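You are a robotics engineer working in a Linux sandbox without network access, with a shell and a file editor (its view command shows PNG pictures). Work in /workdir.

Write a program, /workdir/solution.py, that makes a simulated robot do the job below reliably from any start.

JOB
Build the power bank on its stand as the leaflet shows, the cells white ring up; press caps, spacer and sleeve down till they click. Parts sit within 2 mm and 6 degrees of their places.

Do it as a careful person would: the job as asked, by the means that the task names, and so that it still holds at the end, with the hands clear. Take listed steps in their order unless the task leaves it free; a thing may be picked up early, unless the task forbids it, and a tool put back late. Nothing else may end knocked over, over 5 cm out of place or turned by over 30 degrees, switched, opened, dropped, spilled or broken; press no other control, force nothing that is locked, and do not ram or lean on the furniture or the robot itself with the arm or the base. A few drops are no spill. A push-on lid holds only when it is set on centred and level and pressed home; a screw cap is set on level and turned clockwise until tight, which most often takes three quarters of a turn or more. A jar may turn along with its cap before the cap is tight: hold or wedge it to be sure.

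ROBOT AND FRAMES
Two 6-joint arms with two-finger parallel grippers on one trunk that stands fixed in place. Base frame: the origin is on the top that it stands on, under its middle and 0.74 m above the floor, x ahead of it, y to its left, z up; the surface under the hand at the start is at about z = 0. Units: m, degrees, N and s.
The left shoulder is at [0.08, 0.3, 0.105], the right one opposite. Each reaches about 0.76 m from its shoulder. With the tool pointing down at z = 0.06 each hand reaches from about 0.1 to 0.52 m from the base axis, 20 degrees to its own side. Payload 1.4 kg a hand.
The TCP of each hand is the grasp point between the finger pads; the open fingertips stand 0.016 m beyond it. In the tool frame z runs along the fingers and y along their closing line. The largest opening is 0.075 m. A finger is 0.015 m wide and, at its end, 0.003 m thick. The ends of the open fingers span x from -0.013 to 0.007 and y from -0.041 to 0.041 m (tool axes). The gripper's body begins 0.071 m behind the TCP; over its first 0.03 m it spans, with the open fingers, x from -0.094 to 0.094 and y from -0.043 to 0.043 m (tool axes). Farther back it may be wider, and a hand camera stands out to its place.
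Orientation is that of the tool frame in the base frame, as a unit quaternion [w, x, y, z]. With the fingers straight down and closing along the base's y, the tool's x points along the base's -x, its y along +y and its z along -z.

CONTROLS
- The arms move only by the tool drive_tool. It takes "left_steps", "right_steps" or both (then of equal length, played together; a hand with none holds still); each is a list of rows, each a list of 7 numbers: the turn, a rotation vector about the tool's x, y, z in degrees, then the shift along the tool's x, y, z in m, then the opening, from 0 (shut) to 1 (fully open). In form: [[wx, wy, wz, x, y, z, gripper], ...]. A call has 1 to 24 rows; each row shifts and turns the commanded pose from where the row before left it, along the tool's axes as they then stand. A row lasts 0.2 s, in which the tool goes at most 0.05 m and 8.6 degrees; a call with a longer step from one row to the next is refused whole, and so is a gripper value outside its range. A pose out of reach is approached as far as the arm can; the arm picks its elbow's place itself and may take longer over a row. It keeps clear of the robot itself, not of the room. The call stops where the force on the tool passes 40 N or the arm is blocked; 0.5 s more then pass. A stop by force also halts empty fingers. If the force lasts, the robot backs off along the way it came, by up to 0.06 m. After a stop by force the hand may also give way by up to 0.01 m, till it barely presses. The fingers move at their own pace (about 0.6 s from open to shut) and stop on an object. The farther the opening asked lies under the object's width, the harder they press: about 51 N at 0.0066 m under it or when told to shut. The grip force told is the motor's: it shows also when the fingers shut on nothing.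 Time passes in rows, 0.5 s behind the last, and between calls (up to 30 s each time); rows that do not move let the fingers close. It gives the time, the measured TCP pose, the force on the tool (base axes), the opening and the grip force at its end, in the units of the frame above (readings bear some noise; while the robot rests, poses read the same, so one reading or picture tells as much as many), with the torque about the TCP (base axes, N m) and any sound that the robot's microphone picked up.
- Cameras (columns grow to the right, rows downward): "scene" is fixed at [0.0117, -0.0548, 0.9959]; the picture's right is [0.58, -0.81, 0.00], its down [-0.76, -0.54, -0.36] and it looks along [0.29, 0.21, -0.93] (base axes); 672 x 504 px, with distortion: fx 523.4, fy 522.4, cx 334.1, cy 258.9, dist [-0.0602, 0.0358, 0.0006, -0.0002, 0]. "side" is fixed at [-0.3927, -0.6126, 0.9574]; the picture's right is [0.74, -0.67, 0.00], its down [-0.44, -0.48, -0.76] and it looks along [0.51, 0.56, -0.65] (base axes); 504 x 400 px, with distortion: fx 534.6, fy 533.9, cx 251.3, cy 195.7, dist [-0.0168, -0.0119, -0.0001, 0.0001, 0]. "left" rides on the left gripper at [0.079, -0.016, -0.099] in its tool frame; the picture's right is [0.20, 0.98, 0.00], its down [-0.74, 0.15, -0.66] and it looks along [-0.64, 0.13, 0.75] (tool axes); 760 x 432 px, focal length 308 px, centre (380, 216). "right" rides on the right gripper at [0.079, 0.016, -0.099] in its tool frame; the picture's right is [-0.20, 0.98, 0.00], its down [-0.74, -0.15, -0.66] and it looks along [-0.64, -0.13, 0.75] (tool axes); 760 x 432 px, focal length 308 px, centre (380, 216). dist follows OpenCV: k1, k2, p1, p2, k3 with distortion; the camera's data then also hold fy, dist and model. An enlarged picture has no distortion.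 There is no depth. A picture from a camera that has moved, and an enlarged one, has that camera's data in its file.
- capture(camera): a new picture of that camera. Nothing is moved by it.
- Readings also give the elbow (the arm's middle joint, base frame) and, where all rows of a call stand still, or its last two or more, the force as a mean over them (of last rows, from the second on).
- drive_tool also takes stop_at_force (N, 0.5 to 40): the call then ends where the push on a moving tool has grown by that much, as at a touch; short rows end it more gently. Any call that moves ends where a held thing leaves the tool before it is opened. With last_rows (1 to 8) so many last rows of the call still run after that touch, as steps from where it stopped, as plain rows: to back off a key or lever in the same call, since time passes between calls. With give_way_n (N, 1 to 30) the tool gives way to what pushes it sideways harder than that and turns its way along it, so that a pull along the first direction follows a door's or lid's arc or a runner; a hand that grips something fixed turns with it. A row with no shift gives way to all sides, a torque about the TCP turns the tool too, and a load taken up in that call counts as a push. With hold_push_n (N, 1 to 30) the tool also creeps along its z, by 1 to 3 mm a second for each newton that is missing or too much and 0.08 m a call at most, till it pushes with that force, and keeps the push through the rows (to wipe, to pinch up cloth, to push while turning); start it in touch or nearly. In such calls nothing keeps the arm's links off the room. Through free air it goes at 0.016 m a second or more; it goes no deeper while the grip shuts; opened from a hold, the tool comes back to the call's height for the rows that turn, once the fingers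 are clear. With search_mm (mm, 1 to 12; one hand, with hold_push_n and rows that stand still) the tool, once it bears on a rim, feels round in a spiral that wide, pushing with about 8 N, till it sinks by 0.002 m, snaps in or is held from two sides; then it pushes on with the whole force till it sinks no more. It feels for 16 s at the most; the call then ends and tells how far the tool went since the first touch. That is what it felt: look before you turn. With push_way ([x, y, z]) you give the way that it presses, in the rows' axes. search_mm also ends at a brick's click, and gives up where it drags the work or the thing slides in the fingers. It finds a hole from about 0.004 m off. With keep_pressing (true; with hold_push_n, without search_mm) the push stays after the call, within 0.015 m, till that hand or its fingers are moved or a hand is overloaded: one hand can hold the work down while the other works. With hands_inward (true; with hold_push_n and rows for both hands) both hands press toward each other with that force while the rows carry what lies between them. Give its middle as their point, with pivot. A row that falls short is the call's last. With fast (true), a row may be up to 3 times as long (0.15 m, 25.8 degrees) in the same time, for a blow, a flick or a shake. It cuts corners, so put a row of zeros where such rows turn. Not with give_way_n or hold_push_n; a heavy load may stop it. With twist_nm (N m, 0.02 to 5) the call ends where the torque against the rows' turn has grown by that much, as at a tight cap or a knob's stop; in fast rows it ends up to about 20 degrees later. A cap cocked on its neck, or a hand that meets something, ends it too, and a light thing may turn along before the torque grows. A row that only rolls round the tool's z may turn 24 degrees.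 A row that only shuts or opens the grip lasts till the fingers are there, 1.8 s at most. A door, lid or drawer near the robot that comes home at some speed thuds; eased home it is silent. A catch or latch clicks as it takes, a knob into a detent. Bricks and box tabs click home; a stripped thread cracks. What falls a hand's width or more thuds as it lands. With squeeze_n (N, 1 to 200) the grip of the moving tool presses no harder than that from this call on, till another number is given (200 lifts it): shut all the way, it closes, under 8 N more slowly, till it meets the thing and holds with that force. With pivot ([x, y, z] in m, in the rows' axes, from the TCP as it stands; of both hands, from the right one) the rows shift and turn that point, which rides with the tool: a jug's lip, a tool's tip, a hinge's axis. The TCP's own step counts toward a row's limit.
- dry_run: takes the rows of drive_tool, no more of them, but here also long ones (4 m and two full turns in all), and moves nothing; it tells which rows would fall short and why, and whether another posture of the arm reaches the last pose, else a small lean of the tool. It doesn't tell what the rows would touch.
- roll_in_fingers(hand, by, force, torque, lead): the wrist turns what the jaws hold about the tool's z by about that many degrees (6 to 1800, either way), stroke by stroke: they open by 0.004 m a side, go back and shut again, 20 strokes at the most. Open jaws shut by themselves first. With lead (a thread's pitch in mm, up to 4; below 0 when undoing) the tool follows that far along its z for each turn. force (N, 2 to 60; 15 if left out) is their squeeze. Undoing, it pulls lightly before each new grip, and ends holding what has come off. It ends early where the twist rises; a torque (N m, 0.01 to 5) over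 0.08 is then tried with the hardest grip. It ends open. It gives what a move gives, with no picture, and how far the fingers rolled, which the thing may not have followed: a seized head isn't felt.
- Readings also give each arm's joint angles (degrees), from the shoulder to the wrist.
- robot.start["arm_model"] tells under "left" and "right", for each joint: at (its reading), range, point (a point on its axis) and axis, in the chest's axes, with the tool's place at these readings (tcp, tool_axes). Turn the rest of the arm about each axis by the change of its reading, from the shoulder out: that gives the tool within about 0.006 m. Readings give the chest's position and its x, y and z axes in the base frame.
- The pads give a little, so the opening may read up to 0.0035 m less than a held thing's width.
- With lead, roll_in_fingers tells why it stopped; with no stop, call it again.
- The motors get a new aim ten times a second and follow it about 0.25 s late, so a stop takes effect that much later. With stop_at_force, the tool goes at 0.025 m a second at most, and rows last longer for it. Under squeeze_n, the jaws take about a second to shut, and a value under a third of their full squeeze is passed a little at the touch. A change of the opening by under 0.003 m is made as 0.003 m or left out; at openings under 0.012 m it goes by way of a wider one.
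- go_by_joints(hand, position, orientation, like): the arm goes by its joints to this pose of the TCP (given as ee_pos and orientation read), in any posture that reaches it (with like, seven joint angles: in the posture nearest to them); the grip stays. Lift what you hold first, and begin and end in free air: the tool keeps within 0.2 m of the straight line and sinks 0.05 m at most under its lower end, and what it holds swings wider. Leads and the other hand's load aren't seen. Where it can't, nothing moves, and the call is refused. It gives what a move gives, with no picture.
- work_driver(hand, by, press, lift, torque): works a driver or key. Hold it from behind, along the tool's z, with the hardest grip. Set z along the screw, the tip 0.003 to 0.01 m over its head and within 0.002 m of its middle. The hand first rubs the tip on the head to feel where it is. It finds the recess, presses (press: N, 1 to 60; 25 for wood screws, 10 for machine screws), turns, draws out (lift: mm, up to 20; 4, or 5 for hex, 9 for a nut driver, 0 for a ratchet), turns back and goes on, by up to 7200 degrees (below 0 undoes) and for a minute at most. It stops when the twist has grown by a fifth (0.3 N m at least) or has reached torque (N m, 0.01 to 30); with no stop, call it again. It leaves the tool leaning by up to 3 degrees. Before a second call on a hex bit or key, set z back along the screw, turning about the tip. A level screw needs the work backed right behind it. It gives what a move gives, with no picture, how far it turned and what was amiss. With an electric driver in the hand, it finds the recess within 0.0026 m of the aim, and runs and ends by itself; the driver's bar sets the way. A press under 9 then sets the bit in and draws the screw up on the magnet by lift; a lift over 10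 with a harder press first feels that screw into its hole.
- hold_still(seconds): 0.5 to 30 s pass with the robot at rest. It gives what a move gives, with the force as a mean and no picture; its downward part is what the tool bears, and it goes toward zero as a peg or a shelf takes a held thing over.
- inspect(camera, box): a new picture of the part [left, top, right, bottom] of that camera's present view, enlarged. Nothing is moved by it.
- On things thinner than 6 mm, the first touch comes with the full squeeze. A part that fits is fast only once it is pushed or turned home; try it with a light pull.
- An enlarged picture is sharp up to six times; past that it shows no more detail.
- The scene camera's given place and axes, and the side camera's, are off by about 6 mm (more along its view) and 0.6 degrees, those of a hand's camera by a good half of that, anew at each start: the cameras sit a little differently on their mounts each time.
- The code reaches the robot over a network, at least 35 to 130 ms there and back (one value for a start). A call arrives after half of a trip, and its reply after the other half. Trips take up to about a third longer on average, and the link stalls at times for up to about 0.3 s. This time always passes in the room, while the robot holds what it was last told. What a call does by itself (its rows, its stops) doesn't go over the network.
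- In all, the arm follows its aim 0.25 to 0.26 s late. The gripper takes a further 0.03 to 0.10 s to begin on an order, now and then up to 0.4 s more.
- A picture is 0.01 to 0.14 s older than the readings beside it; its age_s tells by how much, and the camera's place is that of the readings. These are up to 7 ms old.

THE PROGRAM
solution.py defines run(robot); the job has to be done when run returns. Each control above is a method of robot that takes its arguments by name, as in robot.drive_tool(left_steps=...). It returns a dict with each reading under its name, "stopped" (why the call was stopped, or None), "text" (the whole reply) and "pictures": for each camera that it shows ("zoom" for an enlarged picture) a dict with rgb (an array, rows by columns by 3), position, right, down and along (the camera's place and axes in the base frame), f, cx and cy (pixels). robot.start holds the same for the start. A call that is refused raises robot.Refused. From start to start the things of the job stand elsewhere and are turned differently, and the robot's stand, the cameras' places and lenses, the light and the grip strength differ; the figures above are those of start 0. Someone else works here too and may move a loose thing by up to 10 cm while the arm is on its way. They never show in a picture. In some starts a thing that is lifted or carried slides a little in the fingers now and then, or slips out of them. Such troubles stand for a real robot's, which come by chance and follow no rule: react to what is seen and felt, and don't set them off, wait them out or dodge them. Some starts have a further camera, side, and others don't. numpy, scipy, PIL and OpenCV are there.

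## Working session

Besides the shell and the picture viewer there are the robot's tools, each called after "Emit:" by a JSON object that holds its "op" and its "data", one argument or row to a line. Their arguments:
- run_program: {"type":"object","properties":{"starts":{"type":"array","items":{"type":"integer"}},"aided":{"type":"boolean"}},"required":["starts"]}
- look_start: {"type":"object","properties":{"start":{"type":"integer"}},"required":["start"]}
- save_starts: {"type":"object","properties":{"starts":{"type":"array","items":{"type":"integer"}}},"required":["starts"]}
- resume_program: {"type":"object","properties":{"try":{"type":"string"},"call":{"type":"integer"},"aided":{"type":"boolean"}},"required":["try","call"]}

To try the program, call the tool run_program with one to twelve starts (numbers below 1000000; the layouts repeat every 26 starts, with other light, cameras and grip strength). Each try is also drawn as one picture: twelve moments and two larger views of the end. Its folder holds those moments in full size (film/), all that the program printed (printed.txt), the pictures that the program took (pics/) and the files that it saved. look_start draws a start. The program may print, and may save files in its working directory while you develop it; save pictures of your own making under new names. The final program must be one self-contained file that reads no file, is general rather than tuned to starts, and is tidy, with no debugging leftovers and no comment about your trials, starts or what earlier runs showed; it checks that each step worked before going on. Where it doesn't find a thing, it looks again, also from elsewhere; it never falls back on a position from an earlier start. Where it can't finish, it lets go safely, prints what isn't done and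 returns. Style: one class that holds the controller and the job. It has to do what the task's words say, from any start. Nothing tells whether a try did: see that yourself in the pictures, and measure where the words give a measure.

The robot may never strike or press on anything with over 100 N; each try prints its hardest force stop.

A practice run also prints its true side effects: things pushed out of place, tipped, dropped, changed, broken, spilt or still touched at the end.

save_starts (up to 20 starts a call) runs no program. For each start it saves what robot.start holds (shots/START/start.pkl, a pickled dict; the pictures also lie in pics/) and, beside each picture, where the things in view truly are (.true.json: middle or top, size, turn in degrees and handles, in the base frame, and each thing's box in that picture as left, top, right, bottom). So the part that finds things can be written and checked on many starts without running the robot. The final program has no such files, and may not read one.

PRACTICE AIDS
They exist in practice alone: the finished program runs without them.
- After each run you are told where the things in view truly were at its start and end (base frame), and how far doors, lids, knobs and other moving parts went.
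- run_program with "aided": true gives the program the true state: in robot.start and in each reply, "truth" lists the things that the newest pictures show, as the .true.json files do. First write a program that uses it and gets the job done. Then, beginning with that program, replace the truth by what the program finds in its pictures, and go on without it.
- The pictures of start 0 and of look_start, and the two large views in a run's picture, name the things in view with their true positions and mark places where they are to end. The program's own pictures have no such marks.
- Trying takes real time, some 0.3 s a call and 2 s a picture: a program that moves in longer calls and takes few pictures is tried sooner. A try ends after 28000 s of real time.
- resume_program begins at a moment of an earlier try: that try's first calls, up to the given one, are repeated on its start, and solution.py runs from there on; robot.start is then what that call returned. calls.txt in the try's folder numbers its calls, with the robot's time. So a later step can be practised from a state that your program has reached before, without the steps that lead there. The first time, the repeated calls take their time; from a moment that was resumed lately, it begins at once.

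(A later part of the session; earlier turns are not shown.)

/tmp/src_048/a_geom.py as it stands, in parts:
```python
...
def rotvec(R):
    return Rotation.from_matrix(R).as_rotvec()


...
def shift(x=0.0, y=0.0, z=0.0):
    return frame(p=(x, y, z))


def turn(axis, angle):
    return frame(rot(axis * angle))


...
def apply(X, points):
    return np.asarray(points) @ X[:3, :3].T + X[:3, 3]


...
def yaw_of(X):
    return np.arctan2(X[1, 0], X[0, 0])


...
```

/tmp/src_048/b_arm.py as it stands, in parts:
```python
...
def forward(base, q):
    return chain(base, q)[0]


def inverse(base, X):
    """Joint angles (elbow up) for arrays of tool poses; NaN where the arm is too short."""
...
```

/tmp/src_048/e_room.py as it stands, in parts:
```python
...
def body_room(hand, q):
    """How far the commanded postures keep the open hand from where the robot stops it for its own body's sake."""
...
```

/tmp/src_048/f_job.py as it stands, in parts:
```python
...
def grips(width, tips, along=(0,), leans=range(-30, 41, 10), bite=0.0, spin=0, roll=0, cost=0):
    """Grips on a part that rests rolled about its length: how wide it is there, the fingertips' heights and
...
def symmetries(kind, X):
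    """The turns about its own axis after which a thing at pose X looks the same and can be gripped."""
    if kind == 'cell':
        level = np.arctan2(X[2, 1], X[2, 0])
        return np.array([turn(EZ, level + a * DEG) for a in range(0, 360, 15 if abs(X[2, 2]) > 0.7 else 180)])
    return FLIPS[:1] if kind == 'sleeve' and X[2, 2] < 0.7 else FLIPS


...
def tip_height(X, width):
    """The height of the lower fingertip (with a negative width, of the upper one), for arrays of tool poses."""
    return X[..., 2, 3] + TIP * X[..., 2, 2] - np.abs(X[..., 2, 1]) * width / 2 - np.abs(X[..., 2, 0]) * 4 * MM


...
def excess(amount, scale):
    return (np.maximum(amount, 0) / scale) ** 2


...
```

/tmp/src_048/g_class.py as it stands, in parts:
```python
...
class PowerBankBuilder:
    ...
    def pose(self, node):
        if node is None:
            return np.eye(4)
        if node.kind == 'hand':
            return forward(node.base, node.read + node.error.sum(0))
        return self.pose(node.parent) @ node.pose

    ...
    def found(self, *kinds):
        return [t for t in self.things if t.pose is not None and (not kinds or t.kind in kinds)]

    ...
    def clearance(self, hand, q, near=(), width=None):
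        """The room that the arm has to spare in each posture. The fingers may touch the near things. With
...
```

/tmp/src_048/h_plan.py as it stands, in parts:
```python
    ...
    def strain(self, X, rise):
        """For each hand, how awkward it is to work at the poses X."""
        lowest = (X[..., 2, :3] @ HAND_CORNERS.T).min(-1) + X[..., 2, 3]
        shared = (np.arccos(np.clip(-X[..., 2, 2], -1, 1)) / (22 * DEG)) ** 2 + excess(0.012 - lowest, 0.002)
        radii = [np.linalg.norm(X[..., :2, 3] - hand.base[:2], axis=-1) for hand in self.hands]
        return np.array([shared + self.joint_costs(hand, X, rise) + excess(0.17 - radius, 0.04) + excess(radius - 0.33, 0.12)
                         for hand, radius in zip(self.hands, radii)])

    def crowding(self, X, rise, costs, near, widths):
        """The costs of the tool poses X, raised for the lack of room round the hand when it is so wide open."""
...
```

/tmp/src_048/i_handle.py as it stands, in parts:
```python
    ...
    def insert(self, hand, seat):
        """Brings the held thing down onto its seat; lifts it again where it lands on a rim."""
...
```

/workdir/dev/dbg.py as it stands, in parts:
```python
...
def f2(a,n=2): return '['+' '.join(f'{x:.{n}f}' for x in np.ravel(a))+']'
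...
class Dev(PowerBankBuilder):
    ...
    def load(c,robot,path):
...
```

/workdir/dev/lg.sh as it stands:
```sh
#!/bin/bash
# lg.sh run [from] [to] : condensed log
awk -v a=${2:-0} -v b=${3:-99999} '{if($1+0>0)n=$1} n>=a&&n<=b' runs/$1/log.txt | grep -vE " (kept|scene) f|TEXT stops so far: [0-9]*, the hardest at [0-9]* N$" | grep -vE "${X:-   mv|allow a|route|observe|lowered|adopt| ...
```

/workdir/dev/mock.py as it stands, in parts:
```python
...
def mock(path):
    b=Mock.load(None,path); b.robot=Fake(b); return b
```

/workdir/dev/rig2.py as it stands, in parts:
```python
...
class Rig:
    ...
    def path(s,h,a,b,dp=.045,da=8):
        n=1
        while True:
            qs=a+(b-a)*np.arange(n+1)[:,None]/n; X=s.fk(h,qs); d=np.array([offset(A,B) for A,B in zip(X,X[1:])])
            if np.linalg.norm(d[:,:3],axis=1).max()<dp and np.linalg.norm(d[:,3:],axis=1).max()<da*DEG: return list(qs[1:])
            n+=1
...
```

```bash
cd /workdir; for r in 42 44 49 52 53 54 55 57 58 60 62 63; do echo "== $r"; grep -E "PLAN|HOOK" runs/048_start$r/log.txt | awk '{for(i=1;i<=NF;i++) if($i=="cost" && $(i+1)>22) print; if($2=="HOOK" && $7>15) print}' | cut -c1-150 | head -8; done
```

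```text
== 42
== 44
396 HOOK 1 0 1 20 18.80 929.51
== 49
== 52
== 53
374 HOOK 1 0 0 21 15.16 50.50
== 54
345 HOOK 1 0 1 20 18.72 750.52
== 55
== 57
310 HOOK 0 0 2 41 16.12 17.87
443 PLAN dust cap [119 268 0] tilt 0 right w12 skew [-30 0] tip [0 0 6] lean 10 roll 29 cost 56.9 aside
497 PLAN dust cap [119 267 0] tilt 0 left w12 skew [-30 0] tip [0 0 6] lean -10 roll 30 cost 56.6 aside
523 PLAN dust cap [115 267 3] tilt 58 left w12 skew [0 18] tip [0 0 6] lean 5 roll -60 cost 180.6 aside
587 PLAN dust cap [117 268 3] tilt 58 left w12 skew [-15 0] tip [0 0 6] lean -11 roll -44 cost 261.1 aside
614 PLAN dust cap [118 268 3] tilt 58 left w12 skew [0 0] tip [0 0 6] lean 5 roll -58 cost 305.0 seat -26/-1
640 PLAN dust cap [117 269 3] tilt 58 left w12 skew [0 0] tip [0 0 6] lean 5 roll -58 cost 335.5 seat -26/-1
657 PLAN dust cap [117 269 3] tilt 58 left w12 skew [0 0] tip [0 0 7] lean 15 roll -58 cost 366.7 seat -26/1
== 58
304 HOOK 1 1 1 39 18.23 785.64
== 60
335 HOOK 0 1 2 33 97.47 674.33
== 62
== 63
```

```bash
cd /workdir; export OMP_NUM_THREADS=1; cat > dev/brk.py <<'E'
"""brk.py state kind : cost breakdown of the best picks"""
from mock import *
def breakdown(b,thing,top=14):
    part=thing.part; turns=symmetries(thing.kind,b.pose(thing)); skews=SKEWS
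    X=b.pose(thing)@turns[:,None,None]@part.grips@skews[:,None]
    topz=apply(b.pose(thing),thing.shape.corners)[:,2].max()
    c0=part.costs+SKEW_COSTS[:,None]+0*X[...,0,0]; c1=excess(-MM-tip_height(X,part.widths),MM); c2=excess(tip_height(X,-part.widths)+3*MM-topz,.5*MM)
    st=b.strain(X,.025); tot=b.crowding(X,.025,st+c0+c1+c2,[thing],part.widths+.012)
    for i in np.argsort(tot,None)[:top]:
        h,t,s,k=np.unravel_index(i,tot.shape); hand=b.hands[h]; Y=X[t,s,k]; q=inverse(hand.base,Y)-hand.error.sum(0)
        print(hand.name,'w%.0f'%(part.widths[k]*1e3),'skew',f2(rotvec(skews[s][:3,:3])[::2]/DEG,0),'lean %.0f roll %.0f'%(np.arcsin(-Y[2,0])/DEG,np.arcsin(Y[2,1])/DEG),'tot %.1f'%tot[h,t,s,k],'base %.0f low %.0f up %.0f strain %.0f'%(c0[t,s,k],c1[t,s,k],c2[t,s,k],st[h,t,s,k]),'q',f2(q/DEG,0),'body %.1f clear %.1f'%(body_room(hand,q+hand.sag)*1e3,b.clearance(hand,q,[thing],part.widths[k]+.012)*1e3))
if __name__=='__main__':
    b=mock(sys.argv[1]); 
    for t in b.found(sys.argv[2]):
        if t.seat is None: print(f2(b.pose(t)[:3,3]*1e3,0),yaw_of(b.pose(t))/DEG); breakdown(b,t)
E
python3 dev/brk.py runs/048_start57/state_dustcap1.pkl "dust cap"
```

```text
[119 268 0] 173.21113749213742
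right w12 skew [-30 0] lean 10 roll 29 tot 48.4 base 10 low 0 up 15 strain 6 q [81 45 -13 29 -8 87] body -2.5 clear -6.5
left w12 skew [-30 0] lean -20 roll 28 tot 57.7 base 10 low 0 up 13 strain 31 q [-43 6 49 68 13 -33] body 2.2 clear -1.8
left w12 skew [-30 0] lean -10 roll 29 tot 57.8 base 10 low 0 up 15 strain 8 q [-48 -3 53 67 16 -41] body -3.9 clear -7.9
right w12 skew [-30 0] lean -0 roll 30 tot 69.9 base 10 low 0 up 16 strain 6 q [78 45 -13 29 2 90] body 2.0 clear -10.2
right w12 skew [-30 0] lean -20 roll 28 tot 75.0 base 10 low 0 up 13 strain 29 q [72 49 -14 28 22 94] body 10.9 clear -7.5
right w12 skew [-30 0] lean -10 roll 29 tot 82.9 base 10 low 0 up 15 strain 6 q [75 47 -14 29 12 92] body 11.5 clear -12.0
left w12 skew [-30 0] lean -0 roll 30 tot 88.5 base 10 low 0 up 16 strain 8 q [-54 -11 56 67 19 -50] body -6.5 clear -10.5
right w20 skew [-30 0] lean 30 roll 26 tot 108.2 base 11 low 0 up 22 strain 12 q [74 64 -48 50 34 -6] body -9.4 clear -13.4
left w12 skew [-15 0] lean -30 roll 13 tot 112.2 base 5 low 0 up 0 strain 41 q [-28 7 48 67 4 -16] body -9.6 clear -13.6
right w20 skew [-30 0] lean 40 roll 23 tot 120.5 base 11 low 0 up 13 strain 26 q [73 52 -22 26 36 -6] body -10.1 clear -14.1
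left w12 skew [-15 0] lean -20 roll 14 tot 129.0 base 5 low 0 up 1 strain 7 q [-31 -4 52 65 6 -21] body -14.4 clear -18.4
right w12 skew [-30 0] lean 20 roll 28 tot 147.0 base 10 low 0 up 13 strain 6 q [85 45 -13 29 -19 85] body -14.5 clear -18.5
left w12 skew [0 -18] lean -19 roll 6 tot 161.4 base 6 low 0 up 0 strain 7 q [-11 -10 55 64 -2 -20] body -16.9 clear -20.9
right w12 skew [30 0] lean 40 roll -23 tot 182.8 base 10 low 0 up 7 strain 22 q [75 46 -12 24 38 -71] body -16.6 clear -20.6
```

```bash
cd /workdir; export OMP_NUM_THREADS=1; cat > /tmp/a.py <<'E'
import sys; sys.path.insert(0,'/workdir/dev')
import brk
from brk import *
A=[(a,c) for a in (0,-8,8,-15,15,-22,22,-30,30) for c in (0,-10,10,-18,18,-26,26)]
brk.SKEWS=np.array([shift(z=TIP)@turn(EX,a*DEG)@turn(EZ,c*DEG)@shift(z=-TIP) for a,c in A])
brk.SKEW_COSTS=np.array([abs(a)/3+abs(c)/3 for a,c in A])
b=mock('/workdir/runs/048_start57/state_dustcap1.pkl')
for t in b.found('dust cap'):
    if t.seat is None: breakdown(b,t,16)
print([f2(h.error.sum(0)/DEG,1) for h in b.hands],[f2(h.sag/DEG,1) for h in b.hands])
E
python3 /tmp/a.py
```

```text
left w12 skew [-8 -18] lean -26 roll 16 tot 31.6 base 9 low 0 up 3 strain 18 q [-18 4 49 67 2 -26] body 2.7 clear -1.3
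left w12 skew [-22 -10] lean -16 roll 24 tot 36.7 base 11 low 0 up 12 strain 8 q [-35 -1 51 67 10 -35] body 0.4 clear -3.6
right w12 skew [-30 -10] lean 5 roll 29 tot 37.0 base 13 low 0 up 10 strain 6 q [78 47 -16 31 2 80] body 0.1 clear -3.9
right w12 skew [-22 -18] lean -13 roll 26 tot 40.3 base 13 low 0 up 18 strain 7 q [72 61 -41 52 22 73] body 19.7 clear -0.8
right w12 skew [-30 -18] lean 9 roll 28 tot 40.4 base 16 low 0 up 6 strain 6 q [78 48 -19 32 2 72] body -1.3 clear -5.3
right w12 skew [-22 -26] lean 0 roll 24 tot 41.7 base 16 low 0 up 18 strain 8 q [76 61 -44 53 12 65] body 11.2 clear 2.4
right w12 skew [-22 -18] lean -3 roll 24 tot 42.5 base 13 low 0 up 15 strain 6 q [75 59 -40 51 12 72] body 14.0 clear -4.1
right w12 skew [-30 -10] lean -5 roll 31 tot 44.0 base 13 low 0 up 24 strain 6 q [75 48 -17 31 12 82] body 9.5 clear 0.0
right w12 skew [-22 -18] lean 7 roll 21 tot 44.1 base 13 low 0 up 2 strain 6 q [79 57 -39 51 1 72] body 4.6 clear -7.6
right w12 skew [-30 -10] lean -15 roll 31 tot 47.8 base 13 low 0 up 25 strain 10 q [72 50 -18 30 22 84] body 16.1 clear 2.8
right w12 skew [-30 0] lean 10 roll 29 tot 48.4 base 10 low 0 up 15 strain 6 q [81 45 -13 29 -8 87] body -2.5 clear -6.5
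left w12 skew [-8 -26] lean -23 roll 19 tot 48.7 base 11 low 0 up 8 strain 14 q [-16 3 50 68 3 -33] body 8.7 clear -3.3
left w12 skew [-15 -18] lean -24 roll 22 tot 50.0 base 11 low 0 up 10 strain 28 q [-24 5 49 68 6 -31] body 8.7 clear 2.2
left w12 skew [-8 -10] lean -28 roll 12 tot 50.6 base 6 low 0 up 0 strain 19 q [-19 4 49 67 1 -19] body -4.1 clear -8.1
right w12 skew [-22 -26] lean -9 roll 28 tot 50.6 base 16 low 0 up 26 strain 9 q [73 63 -46 54 22 65] body 16.9 clear 9.2
left w12 skew [-30 -10] lean -15 roll 31 tot 51.6 base 13 low 0 up 25 strain 12 q [-41 4 49 69 14 -42] body 9.4 clear 5.4
['[0.2 0.2 0.2 0.3 0.5 -1.5]', '[0.8 -1.8 -0.8 1.5 0.1 -3.2]'] ['[0.1 0.1 0.2 -0.5 0.0 0.2]', '[-0.2 0.1 -0.0 0.0 0.0 -0.0]']
```

```bash
cd /workdir; grep -nE "TROUBLE" runs/048_start5[23]/log.txt | cut -c1-150; n=$(grep "is blocked" runs/048_start53/log.txt | awk '{print $1}'); X="allow a|adopt|fingers|every row" W=190 dev/lg.sh 048_start53 $((n-14)) $((n+4)); echo; tail -42 runs/048_start53/log.txt | grep -v "   mv" | cut -c1-150
```

```text
runs/048_start52/log.txt:211:97 TROUBLE the spacer is not where it was
runs/048_start53/log.txt:206:101 TROUBLE the spacer is not where it was
runs/048_start53/log.txt:364:174 TROUBLE the cell is not where it was
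runs/048_start53/log.txt:571:256 TROUBLE the left arm is blocked
242    mv l 13 t390 d [0.0 0.0 0.0 0.0 0.5 0.1] miss [0.00 0.00 0.00 0.00 -0.42 -0.02] F [0.0 -0.8 -0.5]
243 observe cell left f528 OK m0.81 s0.69 [0.1 0.1 -0.1 0.0 0.0 -0.0]
243 observe cell left f528 OK m0.82 s0.69 [0.1 0.1 -0.2 0.0 0.0 -0.0]
243 observe spacer left f528 OK m0.91 s0.45 [-0.1 0.1 -0.1 0.0 0.0 -0.1]
243 observe stand left f528 OK m0.63 s0.53 [0.0 -0.1 -0.3 -0.0 -0.1 -0.0]
243 observe cell left f528 NO None
243 observe cell left f528 OK m1.00 s0.29 [0.0 0.0 0.0 -0.0 -0.1 0.0]
243 align cell [1.31 -1.04 0.00 -0.40 -0.65 -3.83] 1.68
244    mv l 13 t394 d [0.0 0.0 0.0 0.0 0.4 0.0] miss [-0.10 0.00 0.00 0.00 -0.22 -0.10] F [0.2 0.3 -1.0]
245 observe cell left f529 OK m0.83 s0.69 [0.0 0.1 -0.1 0.0 0.0 -0.0]
245 observe cell left f529 OK m0.83 s0.69 [0.1 0.1 -0.1 0.0 0.0 -0.0]
245 observe spacer left f529 OK m0.91 s0.46 [-0.1 0.2 -0.1 0.0 0.0 -0.0]
245 observe stand left f529 OK m0.62 s0.53 [0.1 0.0 -0.2 -0.0 -0.1 -0.0]
245 observe cell left f529 NO None
245 observe cell left f529 OK m1.00 s0.29 [0.0 -0.0 -0.0 0.0 -0.0 0.0]
245 align cell [1.02 -0.79 0.00 -0.28 -0.46 -3.83] 1.29
246    mv l 13 t397 d [0.0 0.0 0.0 0.0 0.3 0.0] miss [0.10 0.00 0.00 0.00 -0.22 0.00] F [-0.1 -0.3 -0.7]
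247 observe cell left f533 OK m0.82 s0.70 [0.0 0.0 -0.0 0.0 0.0 -0.0]
247 observe cell left f533 OK m0.82 s0.70 [0.0 0.0 -0.1 0.0 0.0 -0.0]
247 observe spacer left f533 OK m0.94 s0.45 [0.2 0.0 -0.1 -0.0 0.1 0.0]
247 observe stand left f533 OK m0.63 s0.53 [0.1 0.1 -0.3 -0.0 -0.1 0.1]
247 observe cell left f533 NO None
247 observe cell left f533 OK m1.00 s0.29 [-0.0 0.0 -0.1 0.0 -0.1 0.0]
247 align cell [0.57 -0.40 0.00 -0.23 -0.37 -3.80] 0.70
248    mv l 8 t400 d [0.0 2.6 0.0 0.0 0.0 0.0] miss [0.00 -0.00 -0.20 0.00 0.10 0.00] F [-0.7 1.1 -1.7]
248 misfit cell [0.0 -0.4 15.9 -1.1 0.4 -3.8] F [-1.7]
249 misfit cell [0.0 -0.4 13.6 -1.4 0.7 -3.8] F [0.3]
250 observe cell left f552 OK m0.79 s0.53 [0.1 0.0 -0.0 0.0 -0.0 -0.0]
250 observe cell left f552 OK m0.80 s0.53 [0.3 0.1 -0.1 0.1 -0.2 -0.0]
250 observe spacer left f552 OK m0.91 s0.43 [0.0 -0.0 -0.1 -0.0 -0.1 -0.0]
250 observe stand left f552 OK m0.62 s0.55 [0.2 0.0 -0.0 -0.0 -0.0 0.0]
250 observe cell left f552 OK m0.93 s0.20 [0.1 -0.1 0.0 0.1 -0.1 0.0]
250 observe cell left f552 NO None
250 misfit cell [0.0 -0.4 13.7 -1.4 0.6 -3.8] F [0.3]
251    mv l 8 t403 d [0.1 -0.6 4.6 -5.5 0.4 -3.7] miss [0.01 -0.52 -0.41 0.56 0.10 0.09] F [0.2 -1.4 2.0]
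253    mv l 7 t406 d [-0.1 -0.9 -7.4 8.2 0.0 -0.1] miss [0.01 -0.23 -0.34 0.37 -0.00 0.11] F [-0.2 0.1 -1.7]
254 observe spacer left f506 OK m0.86 s0.44 [-0.0 0.5 0.1 0.1 -0.0 -0.1]
254 observe stand left f506 OK m0.68 s0.54 [0.0 -0.0 0.2 -0.1 -0.0 0.0]
254 observe cell left f506 OK m1.00 s0.50 [0.1 -0.2 0.3 0.2 -0.3 -0.0]
254 observe cell left f506 OK m1.00 s0.38 [0.1 -0.1 0.2 0.0 -0.0 0.0]
254 observe cell left f506 OK m0.97 s0.77 [0.8 0.3 -0.4 0.3 -0.8 -0.0]
254 misfit cell [0.5 0.2 0.7 0.3 -0.6 0.0] F []
254 fitted cell True 0
   TRUE cell [-42.0 0.3 55.0] [0.022, 0.087] yaw -13.0 tilt 0
   TRUE cell [-21.0 -0.4 55.0] [0.022, 0.087] yaw -1.0 tilt 0
   TRUE cell [0.0 0.0 55.0] [0.022, 0.087] yaw -42.0 tilt 0
SNAP cell3 254
254 PLAN cell [278 -159 0] tilt 0 left w18 skew [0 0] tip [2 0 50] lean 20 roll 0 cost 4.8 seat 21/-1
254 route left 0.0 [-42 5 9 -64 51 -58 -64 51 -58]
256    mv l 12 t412 d [-22.3 46.2 -67.5 2.8 0.2 -51.8] miss [21.87 -46.61 65.97 -1.40 0.50 50.34] F [1.9 -1.5 2.5]
256 TROUBLE the left arm is blocked
256 route left 0.0 [-42 5 8 30 -8 13 30 -8 13]
258    mv l 25 t419 d [72.5 -12.9 4.8 5.5 -4.0 -44.4] miss [-0.10 -0.82 0.36 0.16 0.20 0.20] F [0.9 0.0 0.8]

526 route left 0.0 [-47 -14 48 -19 -22 25 -19 -22 25]
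   TEXT every row is in reach
530 observe dust cap left f1230 OK m1.00 s0.39 [0.6 0.2 -1.8 -0.3 -2.0 0.6]
531 observe top cap left f307 OK m0.99 s0.51 [0.9 0.1 -2.0 -0.4 -0.0 0.2]
531 observe sleeve left f307 OK m1.00 s0.22 [0.4 0.1 0.3 0.5 -0.1 0.1]
533 observe dust cap left f522 OK m1.00 s0.41 [-0.1 0.1 -0.1 0.1 0.3 -0.1]
533 observe top cap left f522 OK m0.98 s0.51 [-0.5 0.0 -1.6 -0.2 0.4 -0.1]
533 observe sleeve left f522 NO None
533 align dust cap [2.91 1.14 0.00 0.27 0.13 0.64] 3.15
535 observe dust cap left f510 OK m1.00 s0.40 [0.1 0.1 -0.2 0.0 -0.1 -0.1]
535 observe top cap left f510 OK m0.99 s0.50 [0.3 -0.1 0.7 0.0 0.0 -0.0]
535 observe sleeve left f510 NO None
535 align dust cap [-0.52 -0.88 -0.00 -0.21 0.35 0.70] 1.10
537 observe dust cap left f508 OK m1.00 s0.41 [0.0 0.1 -0.1 0.0 0.1 -0.1]
537 observe top cap left f508 OK m0.67 s0.50 [0.8 -0.6 -0.0 -0.0 0.0 -0.2]
537 observe sleeve left f508 NO None
537 align dust cap [-0.91 0.14 -0.00 -0.45 0.52 -0.65] 0.94
539 observe dust cap left f511 OK m1.00 s0.40 [0.0 0.1 -0.1 0.0 0.0 -0.1]
539 observe top cap left f511 OK m0.67 s0.50 [-0.1 0.0 -0.1 -0.0 0.1 0.1]
539 observe sleeve left f511 NO None
539 align dust cap [-0.42 -0.04 0.00 -0.53 0.44 -0.65] 0.44
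540 misfit dust cap [-0.8 -0.4 2.5 0.2 0.4 -0.7] F [0.3]
541 misfit dust cap [-0.8 -0.4 2.1 0.3 0.4 -0.7] F [3.9]
542 observe dust cap left f489 OK m1.00 s0.38 [0.1 0.1 -0.0 -0.1 0.5 0.0]
542 observe top cap left f489 OK m0.98 s0.46 [0.4 0.4 0.2 -0.0 0.0 0.0]
542 observe sleeve left f489 NO m0.45 s0.04 [-0.0 0.2 0.0 -0.0 0.0 -0.1]
542 misfit dust cap [-0.4 -0.1 2.1 0.3 0.8 -0.6] F [3.9]
545 observe top cap left f528 OK m1.00 s0.50 [-0.7 -0.1 0.3 -0.0 0.1 0.1]
545 observe sleeve left f528 NO None
545 observe dust cap left f528 NO m0.12 s0.80 [-0.4 -2.3 -1.6 0.7 -0.0 -0.1]
545 observe dust cap left f528 OK m1.00 s1.00 [-10.4 -4.6 2.8 -1.3 -0.4 26.3]
545 misfit dust cap [-10.3 -4.6 3.7 -1.4 -0.7 26.2] F []
545 route left 0.0 [-13 -6 18 30 -8 13 30 -8 13]
```

```bash
cd /workdir; sed -n 566,572p runs/048_start53/log.txt | cut -c1-400; grep -nE "^25[4-8] " runs/048_start53/calls.txt | cut -c1-300; sed -n 253,259p runs/048_start53/calls.txt | cut -c1-250; X="allow a|adopt|fingers|every row|observe" W=190 dev/lg.sh 048_start53 538 546; python3 dev/show.py 048_start53 530,539,542,545 "cols=2,gamma=.8"
```

```text
   TRUE cell [0.0 0.0 55.0] [0.022, 0.087] yaw -42.0 tilt 0
SNAP cell3 254
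254 PLAN cell [278 -159 0] tilt 0 left w18 skew [0 0] tip [2 0 50] lean 20 roll 0 cost 4.8 seat 21/-1
254 route left 0.0 [-42 5 9 -64 51 -58 -64 51 -58]
256    mv l 12 t412 d [-22.3 46.2 -67.5 2.8 0.2 -51.8] miss [21.87 -46.61 65.97 -1.40 0.50 50.34] F [1.9 -1.5 2.5]
256 TROUBLE the left arm is blocked
256 route left 0.0 [-42 5 8 30 -8 13 30 -8 13]
254:254 405.6 s inspect
255:255 409.5 s drive_tool
256:256 412.4 s drive_tool
257:257 417.9 s drive_tool
258:258 418.6 s drive_tool
253 405.6 s drive_tool
254 405.6 s inspect
255 409.5 s drive_tool
256 412.4 s drive_tool
257 417.9 s drive_tool
258 418.6 s drive_tool
259 418.7 s inspect
538    mv l 13 t898 d [0.0 0.0 0.0 0.0 0.3 0.0] miss [0.00 0.00 0.00 0.00 -0.09 -0.10] F [0.4 -0.1 -0.5]
539 align dust cap [-0.42 -0.04 0.00 -0.53 0.44 -0.65] 0.44
540    mv l 8 t901 d [0.0 2.8 0.0 0.0 0.0 0.0] miss [0.00 0.13 -0.20 0.10 -0.10 0.00] F [-0.4 0.0 0.3]
540 misfit dust cap [-0.8 -0.4 2.5 0.2 0.4 -0.7] F [0.3]
541 misfit dust cap [-0.8 -0.4 2.1 0.3 0.4 -0.7] F [3.9]
542 misfit dust cap [-0.4 -0.1 2.1 0.3 0.8 -0.6] F [3.9]
544    mv l 5 t904 d [0.0 0.1 -5.3 5.3 -0.0 0.0] miss [0.08 0.23 0.02 -0.05 0.00 0.08] F [-1.1 -0.3 -0.2]
545 misfit dust cap [-10.3 -4.6 3.7 -1.4 -0.7 26.2] F []
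545 route left 0.0 [-13 -6 18 30 -8 13 30 -8 13]
546    mv l 14 t908 d [43.4 -2.1 -5.6 3.4 8.6 105.3] miss [0.30 -0.12 0.16 0.26 0.10 -0.20] F [0.4 -0.9 -1.4]
```

View /workdir/v/a.png

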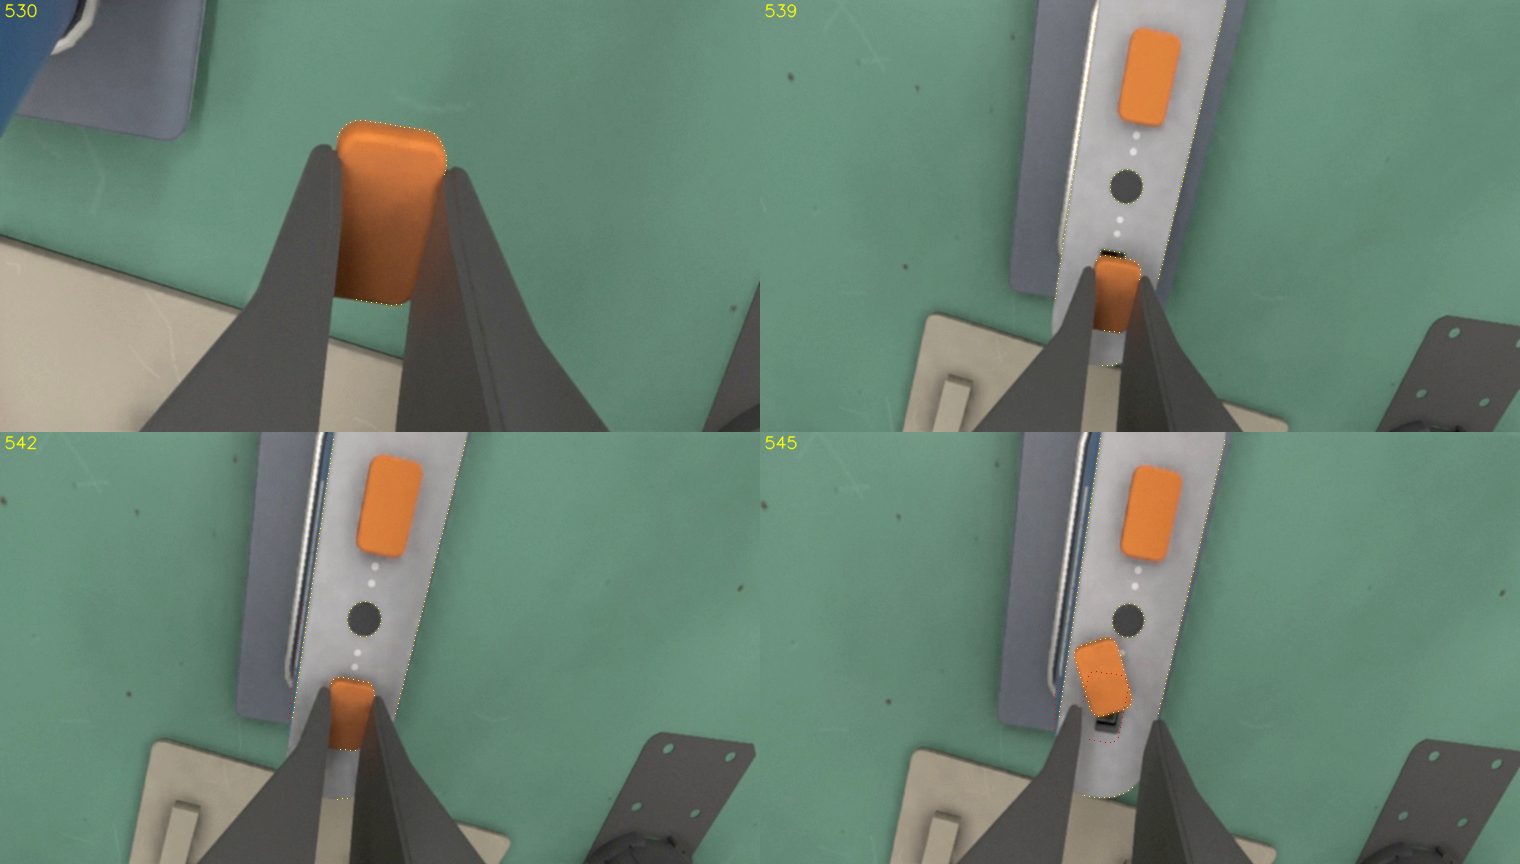

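```bash
cd /workdir; cat > dev/mv.py <<'E'
"""mv.py run from to"""
from dbg import *
def moves(run):
    f=open('/workdir/runs/%s/moves.pkl'%run,'rb')
    while 1:
        try: yield pickle.load(f)
        except EOFError: return
if __name__=='__main__':
    for m in moves(sys.argv[1]):
        if int(sys.argv[2])<=m['n']<=int(sys.argv[3]):
            B=BASES[m['hand']]; print(m['n'],m['who'][1:3],len(m['aims']),'read',f2(m['r1']/DEG,1),'aim',f2(m['aims'][-1]/DEG,1),f2(forward(B,m['r1'])[:3,3]*1e3,1),'cmd',f2(forward(B,m['aims'][-1])[:3,3]*1e3,1),f2(m['F'],1),m['stop'] or '')
E
python3 dev/mv.py 048_start53 253 256; python3 dev/mv.py 048_start53 539 544; grep -hE "misfit dust cap" runs/048_start*/log.txt | awk '/F \[\]/{print prev, " => ", $0} {prev=$0}' | sed 's/misfit dust cap//g' | cut -c1-130
```

```text
253 ['follow', 'glide'] 7 read [-42.1 5.1 9.3 75.6 3.3 45.9] aim [-42.2 3.9 9.1 75.7 3.6 45.3] [284.2 152.8 127.1] cmd [284.2 152.8 133.2] [-0.2 0.1 -1.7] 
255 ['follow', 'move'] 12 read [-64.2 53.5 -63.9 81.4 3.7 -5.5] aim [-64.5 52.0 -58.6 78.7 4.5 -6.4] [283.1 -146.5 124.1] cmd [281.3 -144.7 113.9] [0.9 -1.0 -0.2] 
256 ['follow', 'move'] 12 read [-42.5 4.7 7.8 77.0 4.0 44.4] aim [-42.2 3.9 9.1 75.7 3.6 45.3] [283.6 152.5 135.8] cmd [284.2 152.8 133.2] [1.9 -1.5 2.5] 
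540 ['follow', 'sink'] 8 read [-13.6 -7.1 23.5 73.9 -8.6 -105.4] aim [-13.1 -6.7 24.5 72.9 -8.4 -104.6] [287.1 176.3 123.4] cmd [287.8 179.1 117.1] [-0.4 0.0 0.3] 
541 ['insert', 'fit'] 1 read [-13.6 -7.0 23.5 73.9 -8.6 -105.4] aim [-13.1 -6.0 24.5 72.9 -8.4 -104.6] [287.1 176.3 123.0] cmd [287.9 179.1 114.3] [-1.5 0.5 3.9] 
543 ['release', 'fit'] 1 read [-13.5 -6.4 23.5 73.9 -8.6 -105.4] aim [-13.1 -6.0 24.5 72.9 -8.4 -104.6] [287.5 176.7 120.6] cmd [287.9 179.1 114.3] [-1.1 -0.2 1.4] 
544 ['follow', 'glide'] 5 read [-13.4 -6.1 18.2 79.1 -8.6 -105.3] aim [-12.9 -5.8 18.2 79.0 -8.5 -104.6] [288.5 176.9 142.7] cmd [289.6 179.0 141.2] [-1.1 -0.3 -0.2] 
435  [0.4 0.6 2.0 2.2 0.1 -1.4] F [8.6]  =>  438  [0.8 0.2 0.0 0.3 -0.2 -0.4] F []
469  [0.0 -0.2 2.4 -0.6 1.3 -1.4] F [-0.9]  =>  472  [0.4 0.4 0.4 -0.0 0.2 -0.1] F []
681  [0.4 0.0 2.7 -0.2 0.2 -1.6] F [1.1]  =>  684  [1.0 0.4 1.6 0.3 2.8 -0.4] F []
759  [1.1 0.4 0.2 -0.0 0.4 0.2] F [0.2]  =>  762  [0.5 0.3 0.6 0.2 0.0 0.1] F []
433  [-0.4 -0.2 3.1 -0.8 1.1 -1.4] F [8.5]  =>  436  [0.3 -0.1 0.5 0.1 0.4 -0.3] F []
479  [0.7 0.3 1.3 -0.6 0.9 2.7] F [6.4]  =>  482  [0.7 0.3 -0.2 0.1 0.1 0.8] F []
396  [0.4 -0.1 2.3 0.2 0.4 0.9] F [1.7]  =>  399  [0.5 0.0 0.6 0.1 0.4 -0.1] F []
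459  [0.5 0.0 2.3 0.9 1.0 2.0] F [4.3]  =>  462  [0.7 0.0 1.7 -0.2 1.9 0.0] F []
498  [0.5 0.3 0.1 -1.3 1.1 0.3] F [1.4]  =>  501  [0.5 -0.1 0.4 -0.2 0.5 -0.5] F []
542  [-0.4 -0.1 2.1 0.3 0.8 -0.6] F [3.9]  =>  545  [-10.3 -4.6 3.7 -1.4 -0.7 26.2] F []
511  [0.2 0.2 1.3 1.4 0.9 -0.7] F [4.5]  =>  514  [0.6 0.2 0.9 -0.3 1.0 -1.3] F []
567  [0.7 0.0 1.6 -1.0 -0.1 -1.2] F [0.9]  =>  570  [0.4 0.2 0.5 0.1 0.1 -0.9] F []
393  [0.4 -0.1 2.3 0.2 0.6 1.0] F [1.1]  =>  396  [0.9 0.3 1.4 -0.1 2.8 0.4] F []
433  [0.4 0.5 3.1 -0.3 0.2 1.5] F [2.5]  =>  436  [0.8 -0.2 1.8 0.2 3.4 0.6] F []
427  [-0.1 -0.0 2.7 -0.4 -0.1 0.3] F [1.6]  =>  430  [0.5 -0.0 1.1 -0.3 0.3 -0.4] F []
433  [-0.4 -0.3 2.9 -0.7 1.6 1.6] F [1.1]  =>  436  [1.0 0.0 0.9 -0.3 1.9 1.2] F []
476  [0.4 0.4 3.4 0.1 1.0 -0.0] F [9.8]  =>  479  [1.0 -0.2 0.7 0.1 0.1 -0.5] F []
483  [0.1 0.3 2.8 -0.4 0.2 -1.1] F [3.7]  =>  486  [0.7 0.0 0.5 0.0 0.7 -0.5] F []
516  [0.4 0.0 2.5 -0.5 0.3 -0.2] F [1.8]  =>  519  [0.9 0.1 0.5 0.3 0.3 -1.1] F []
420  [0.3 0.0 0.9 -0.6 0.7 1.6] F [2.7]  =>  423  [0.7 0.3 0.6 0.0 0.4 -0.4] F []
460  [0.8 -0.4 2.5 0.2 0.1 1.0] F [0.9]  =>  463  [0.7 -0.3 0.6 -0.1 0.5 -0.7] F []
424  [0.6 0.0 1.7 -0.1 0.1 0.5] F [1.1]  =>  427  [0.5 0.2 0.4 0.1 0.4 0.4] F []
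461  [0.0 -0.2 3.2 0.5 0.2 -0.1] F [1.8]  =>  464  [0.6 -0.1 0.7 0.0 0.5 0.1] F []
```

```bash
cd /workdir; n=$(grep "not where it was let go" runs/048_start44/log.txt | awk '{print $1}'); X="allow a|adopt|fingers|every row|   mv|route|observe|lowered" W=150 dev/lg.sh 048_start44 $((n-8)) 777 | grep -v "align" | head -70
```

```text
535 misfit dust cap [-0.0 -0.1 3.7 0.1 -0.1 -0.1] F [1.3]
536 misfit dust cap [0.0 -0.8 2.3 -0.2 0.2 -0.2] F [3.4]
537 misfit dust cap [-0.6 -0.5 2.6 -0.1 0.3 -0.1] F [3.4]
540 LOST dust cap [348 270 108]
540 TROUBLE the dust cap is not where it was let go
SNAP search554 554
554 rough dust cap [409 245 5]
   TRUTH dust cap [358 248 114] z [0.106, 0.121] yaw -81.0 tilt 58 | est [407 245 10] yaw -87 tilt 63
SNAP close561 561
561 identify dust cap 63:0/10 116:0/13 64:0/17 115:0/10 64:0/11 115:0/14 0r:0/23 59r:0/15 59r:0/18 90r:0/10 90r:0/14 180r:0/4 89:0/27 90:0/17 179:0/15
561 IDENT False
   TRUTH dust cap [358 248 114] z [0.106, 0.121] yaw -81.0 tilt 58 | est [407 245 10] yaw -87 tilt 63
561 PLAN dust cap [393 -97 -0] tilt 0 left w12 skew [0 0] tip [0 0 6] lean 20 roll -0 cost 4.7 seat -26/-1
577 width dust cap 10.90
586 misfit dust cap [0.7 -0.0 3.9 -0.3 0.2 -1.3] F [1.1]
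587 misfit dust cap [0.7 -0.1 3.9 -0.3 0.2 -1.2] F [3.7]
588 misfit dust cap [0.5 0.2 3.2 -0.6 0.3 -1.2] F [5.5]
589 misfit dust cap [0.5 0.1 3.2 -0.6 0.3 -1.2] F [6.8]
590 misfit dust cap [0.8 0.5 3.0 -0.7 0.4 -1.2] F [9.1]
591 misfit dust cap [0.1 0.4 3.7 -0.9 0.5 -1.2] F [9.1]
600 misfit dust cap [-0.0 -0.7 3.9 -0.5 0.4 -1.8] F [0.8]
601 misfit dust cap [-0.0 -0.7 3.9 -0.5 0.4 -1.8] F [3.4]
602 misfit dust cap [0.2 -0.9 3.4 -0.6 0.4 -1.9] F [6.0]
603 misfit dust cap [0.7 -0.8 3.3 -0.7 0.5 -1.8] F [6.8]
604 misfit dust cap [0.5 -0.6 2.8 -1.2 0.8 -1.8] F [8.9]
605 misfit dust cap [-0.1 -0.2 3.8 -1.1 0.8 -1.7] F [8.9]
614 misfit dust cap [0.3 -0.5 3.6 -0.2 0.1 -2.1] F [2.0]
615 misfit dust cap [0.9 -0.4 4.1 -0.2 -0.0 -2.1] F [2.9]
616 misfit dust cap [1.2 -0.8 3.6 -0.3 0.0 -2.1] F [5.4]
617 misfit dust cap [0.8 -0.4 3.8 -0.6 0.2 -2.0] F [6.7]
618 misfit dust cap [0.4 -0.7 2.8 -1.0 0.7 -2.0] F [9.3]
619 misfit dust cap [-0.0 -0.3 3.6 -1.0 0.6 -1.9] F [9.3]
620 TROUBLE the dust cap does not go in
SNAP search641 641
641 rough dust cap [409 249 5]
   TRUTH dust cap [359 246 114] z [0.106, 0.121] yaw -75.0 tilt 58 | est [394 247 33] yaw -103 tilt 73
SNAP close649 649
649 identify dust cap 72:0/15 107:0/17 73:0/18 106:0/11 105:0/16 74:0/18 0r:0/8 59r:0/10 59r:0/0 90r:0/0 90r:0/8 180r:0/0 88:0/15 91:0/8 180:0/0 0:0/1
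649 IDENT False
   TRUTH dust cap [359 246 114] z [0.106, 0.121] yaw -75.0 tilt 58 | est [394 247 33] yaw -103 tilt 73
649 PLAN dust cap [393 -100 -0] tilt 0 left w12 skew [0 0] tip [0 0 6] lean 20 roll -0 cost 5.7 seat 26/-1
669 width dust cap 11.30
680 misfit dust cap [1.1 -0.8 2.5 -0.4 0.0 -1.7] F [1.1]
681 misfit dust cap [0.4 0.0 2.7 -0.2 0.2 -1.6] F [1.1]
684 misfit dust cap [1.0 0.4 1.6 0.3 2.8 -0.4] F []
690 press 5.19 10.80 131.38
691 press 10.39 11.70 131.15
692 press 15.58 14.20 128.91
693 press 20.78 17.50 128.18
   TEXT heard: snap
694 press 25.97 18.90 127.39
697 fitted dust cap True 1
   TRUE dust cap [-3.8 -8.2 113.0] [0.109, 0.118] yaw -56.0 tilt 0
   TRUE dust cap [-26.1 -0.7 108.0] [0.104, 0.113] yaw 0.0 tilt 0
SNAP dustcap1 697
SNAP search711 711
711 rough dust cap [403 238 6]
   TRUTH dust cap [355 244 113] z [0.109, 0.118] yaw -115.0 tilt 0 | est [403 239 9] yaw -97 tilt 77
SNAP close719 719
719 identify dust cap 77:0/31 102:0/25 66:0/0 113:0/0 73:0/0 106:0/0 0r:0/26 59r:0/37 59r:0/28 90r:0/33 90r:0/35 180r:0/32 89:0/43 90:0/33 178:0/22 1:
719 IDENT False
   TRUTH dust cap [355 244 113] z [0.109, 0.118] yaw -115.0 tilt 0 | est [403 239 9] yaw -97 tilt 77
SNAP search733 733
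733 rough dust cap [354 250 111]
   TRUTH dust cap [355 244 113] z [0.109, 0.118] yaw -115.0 tilt 0 | est [355 247 113] yaw 61 tilt 24
SNAP close739 739
739 identify dust cap 24:133/95 155:27/61 106:0/2 73:0/7 63:0/15 116:0/38 0r:0/0 59r:0/0 59r:0/0 90r:0/0 90r:0/0 180r:0/0 152:29/66 27:39/63 0:152/95 
739 IDENT True
   TRUTH dust cap [355 244 113] z [0.109, 0.118] yaw -115.0 tilt 0 | est [354 248 112] yaw 67 tilt 1
739 PLAN dust cap [354 248 108] tilt 1 left w12 skew [0 0] tip [0 0 5] lean 0 roll -0 cost 2.5 seat -26/-1
```

```bash
cd /workdir; python3 dev/mv.py 048_start44 533 540 | cut -c1-220; X="allow a|adopt|fingers|every row|   mv" W=150 dev/lg.sh 048_start44 514 540 | grep -E "PLAN|width|observe dust|lowered"|cut -c1-120;  python3 dev/show.py 048_start44 534,537,540,591 "cols=2,gamma=.8"
```

```text
533 ['follow', 'approach'] 15 read [-14.5 9.0 2.0 77.5 2.3 47.3] aim [-13.5 10.8 1.7 78.1 3.1 48.1] [350.2 265.2 138.5] cmd [351.6 272.7 132.3] [0.1 -0.7 1.3] 
535 ['follow', 'sink'] 8 read [-14.5 11.3 2.0 77.4 2.3 47.3] aim [-13.9 13.4 1.3 77.6 2.5 47.7] [351.7 264.8 127.6] cmd [355.3 268.0 120.8] [0.4 -0.1 1.3] 
536 ['insert', 'fit'] 1 read [-14.6 11.6 2.0 77.5 2.3 47.3] aim [-13.9 14.0 1.3 77.6 2.5 47.7] [351.3 264.4 126.3] cmd [355.4 268.0 117.7] [-0.9 -0.3 3.4] 
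538 ['release', 'fit'] 1 read [-14.5 11.9 2.1 77.5 2.4 47.3] aim [-13.9 14.0 1.3 77.6 2.5 47.7] [351.2 265.3 124.5] cmd [355.4 268.0 117.7] [-0.5 0.5 2.2] 
539 ['follow', 'glide'] 6 read [-14.4 12.2 -3.4 83.1 2.4 47.3] aim [-13.8 13.9 -5.2 83.8 2.6 47.7] [350.0 266.1 147.4] cmd [355.8 268.3 146.9] [-2.7 0.8 -1.2] 
515 lowered [-1.48 0.51 0.40 -0.25 -0.33 -0.08]
522 PLAN dust cap [202 14 0] tilt 0 left w12 skew [0 0] tip [0 0 5] lean -0 roll 0 cost 0.2 seat 26/-1
524 observe dust cap left f307 OK m1.00 s1.00 [2.2 -0.7 -0.2 -0.0 0.0 -0.5]
526 observe dust cap left f1230 OK m1.00 s1.00 [-2.2 -1.2 2.7 -0.2 -0.3 0.2]
527 lowered [-2.03 0.50 0.64 -0.24 -0.22 -0.12]
528 width dust cap 10.90
531 observe dust cap left f1230 OK m1.00 s0.43 [1.8 0.3 -1.7 -0.4 -2.3 -0.0]
534 observe dust cap left f631 OK m1.00 s0.42 [0.1 0.0 -0.1 -0.0 -0.1 -0.0]
537 observe dust cap left f604 OK m1.00 s0.46 [-0.3 0.0 0.3 -0.1 0.2 -0.1]
540 observe dust cap left f526 NO m0.10 s1.00 [2.9 0.5 5.7 -0.4 0.3 0.0]
540 observe dust cap left f526 NO m0.45 s0.66 [10.9 -3.1 11.4 1.7 5.8 -18.8]
```

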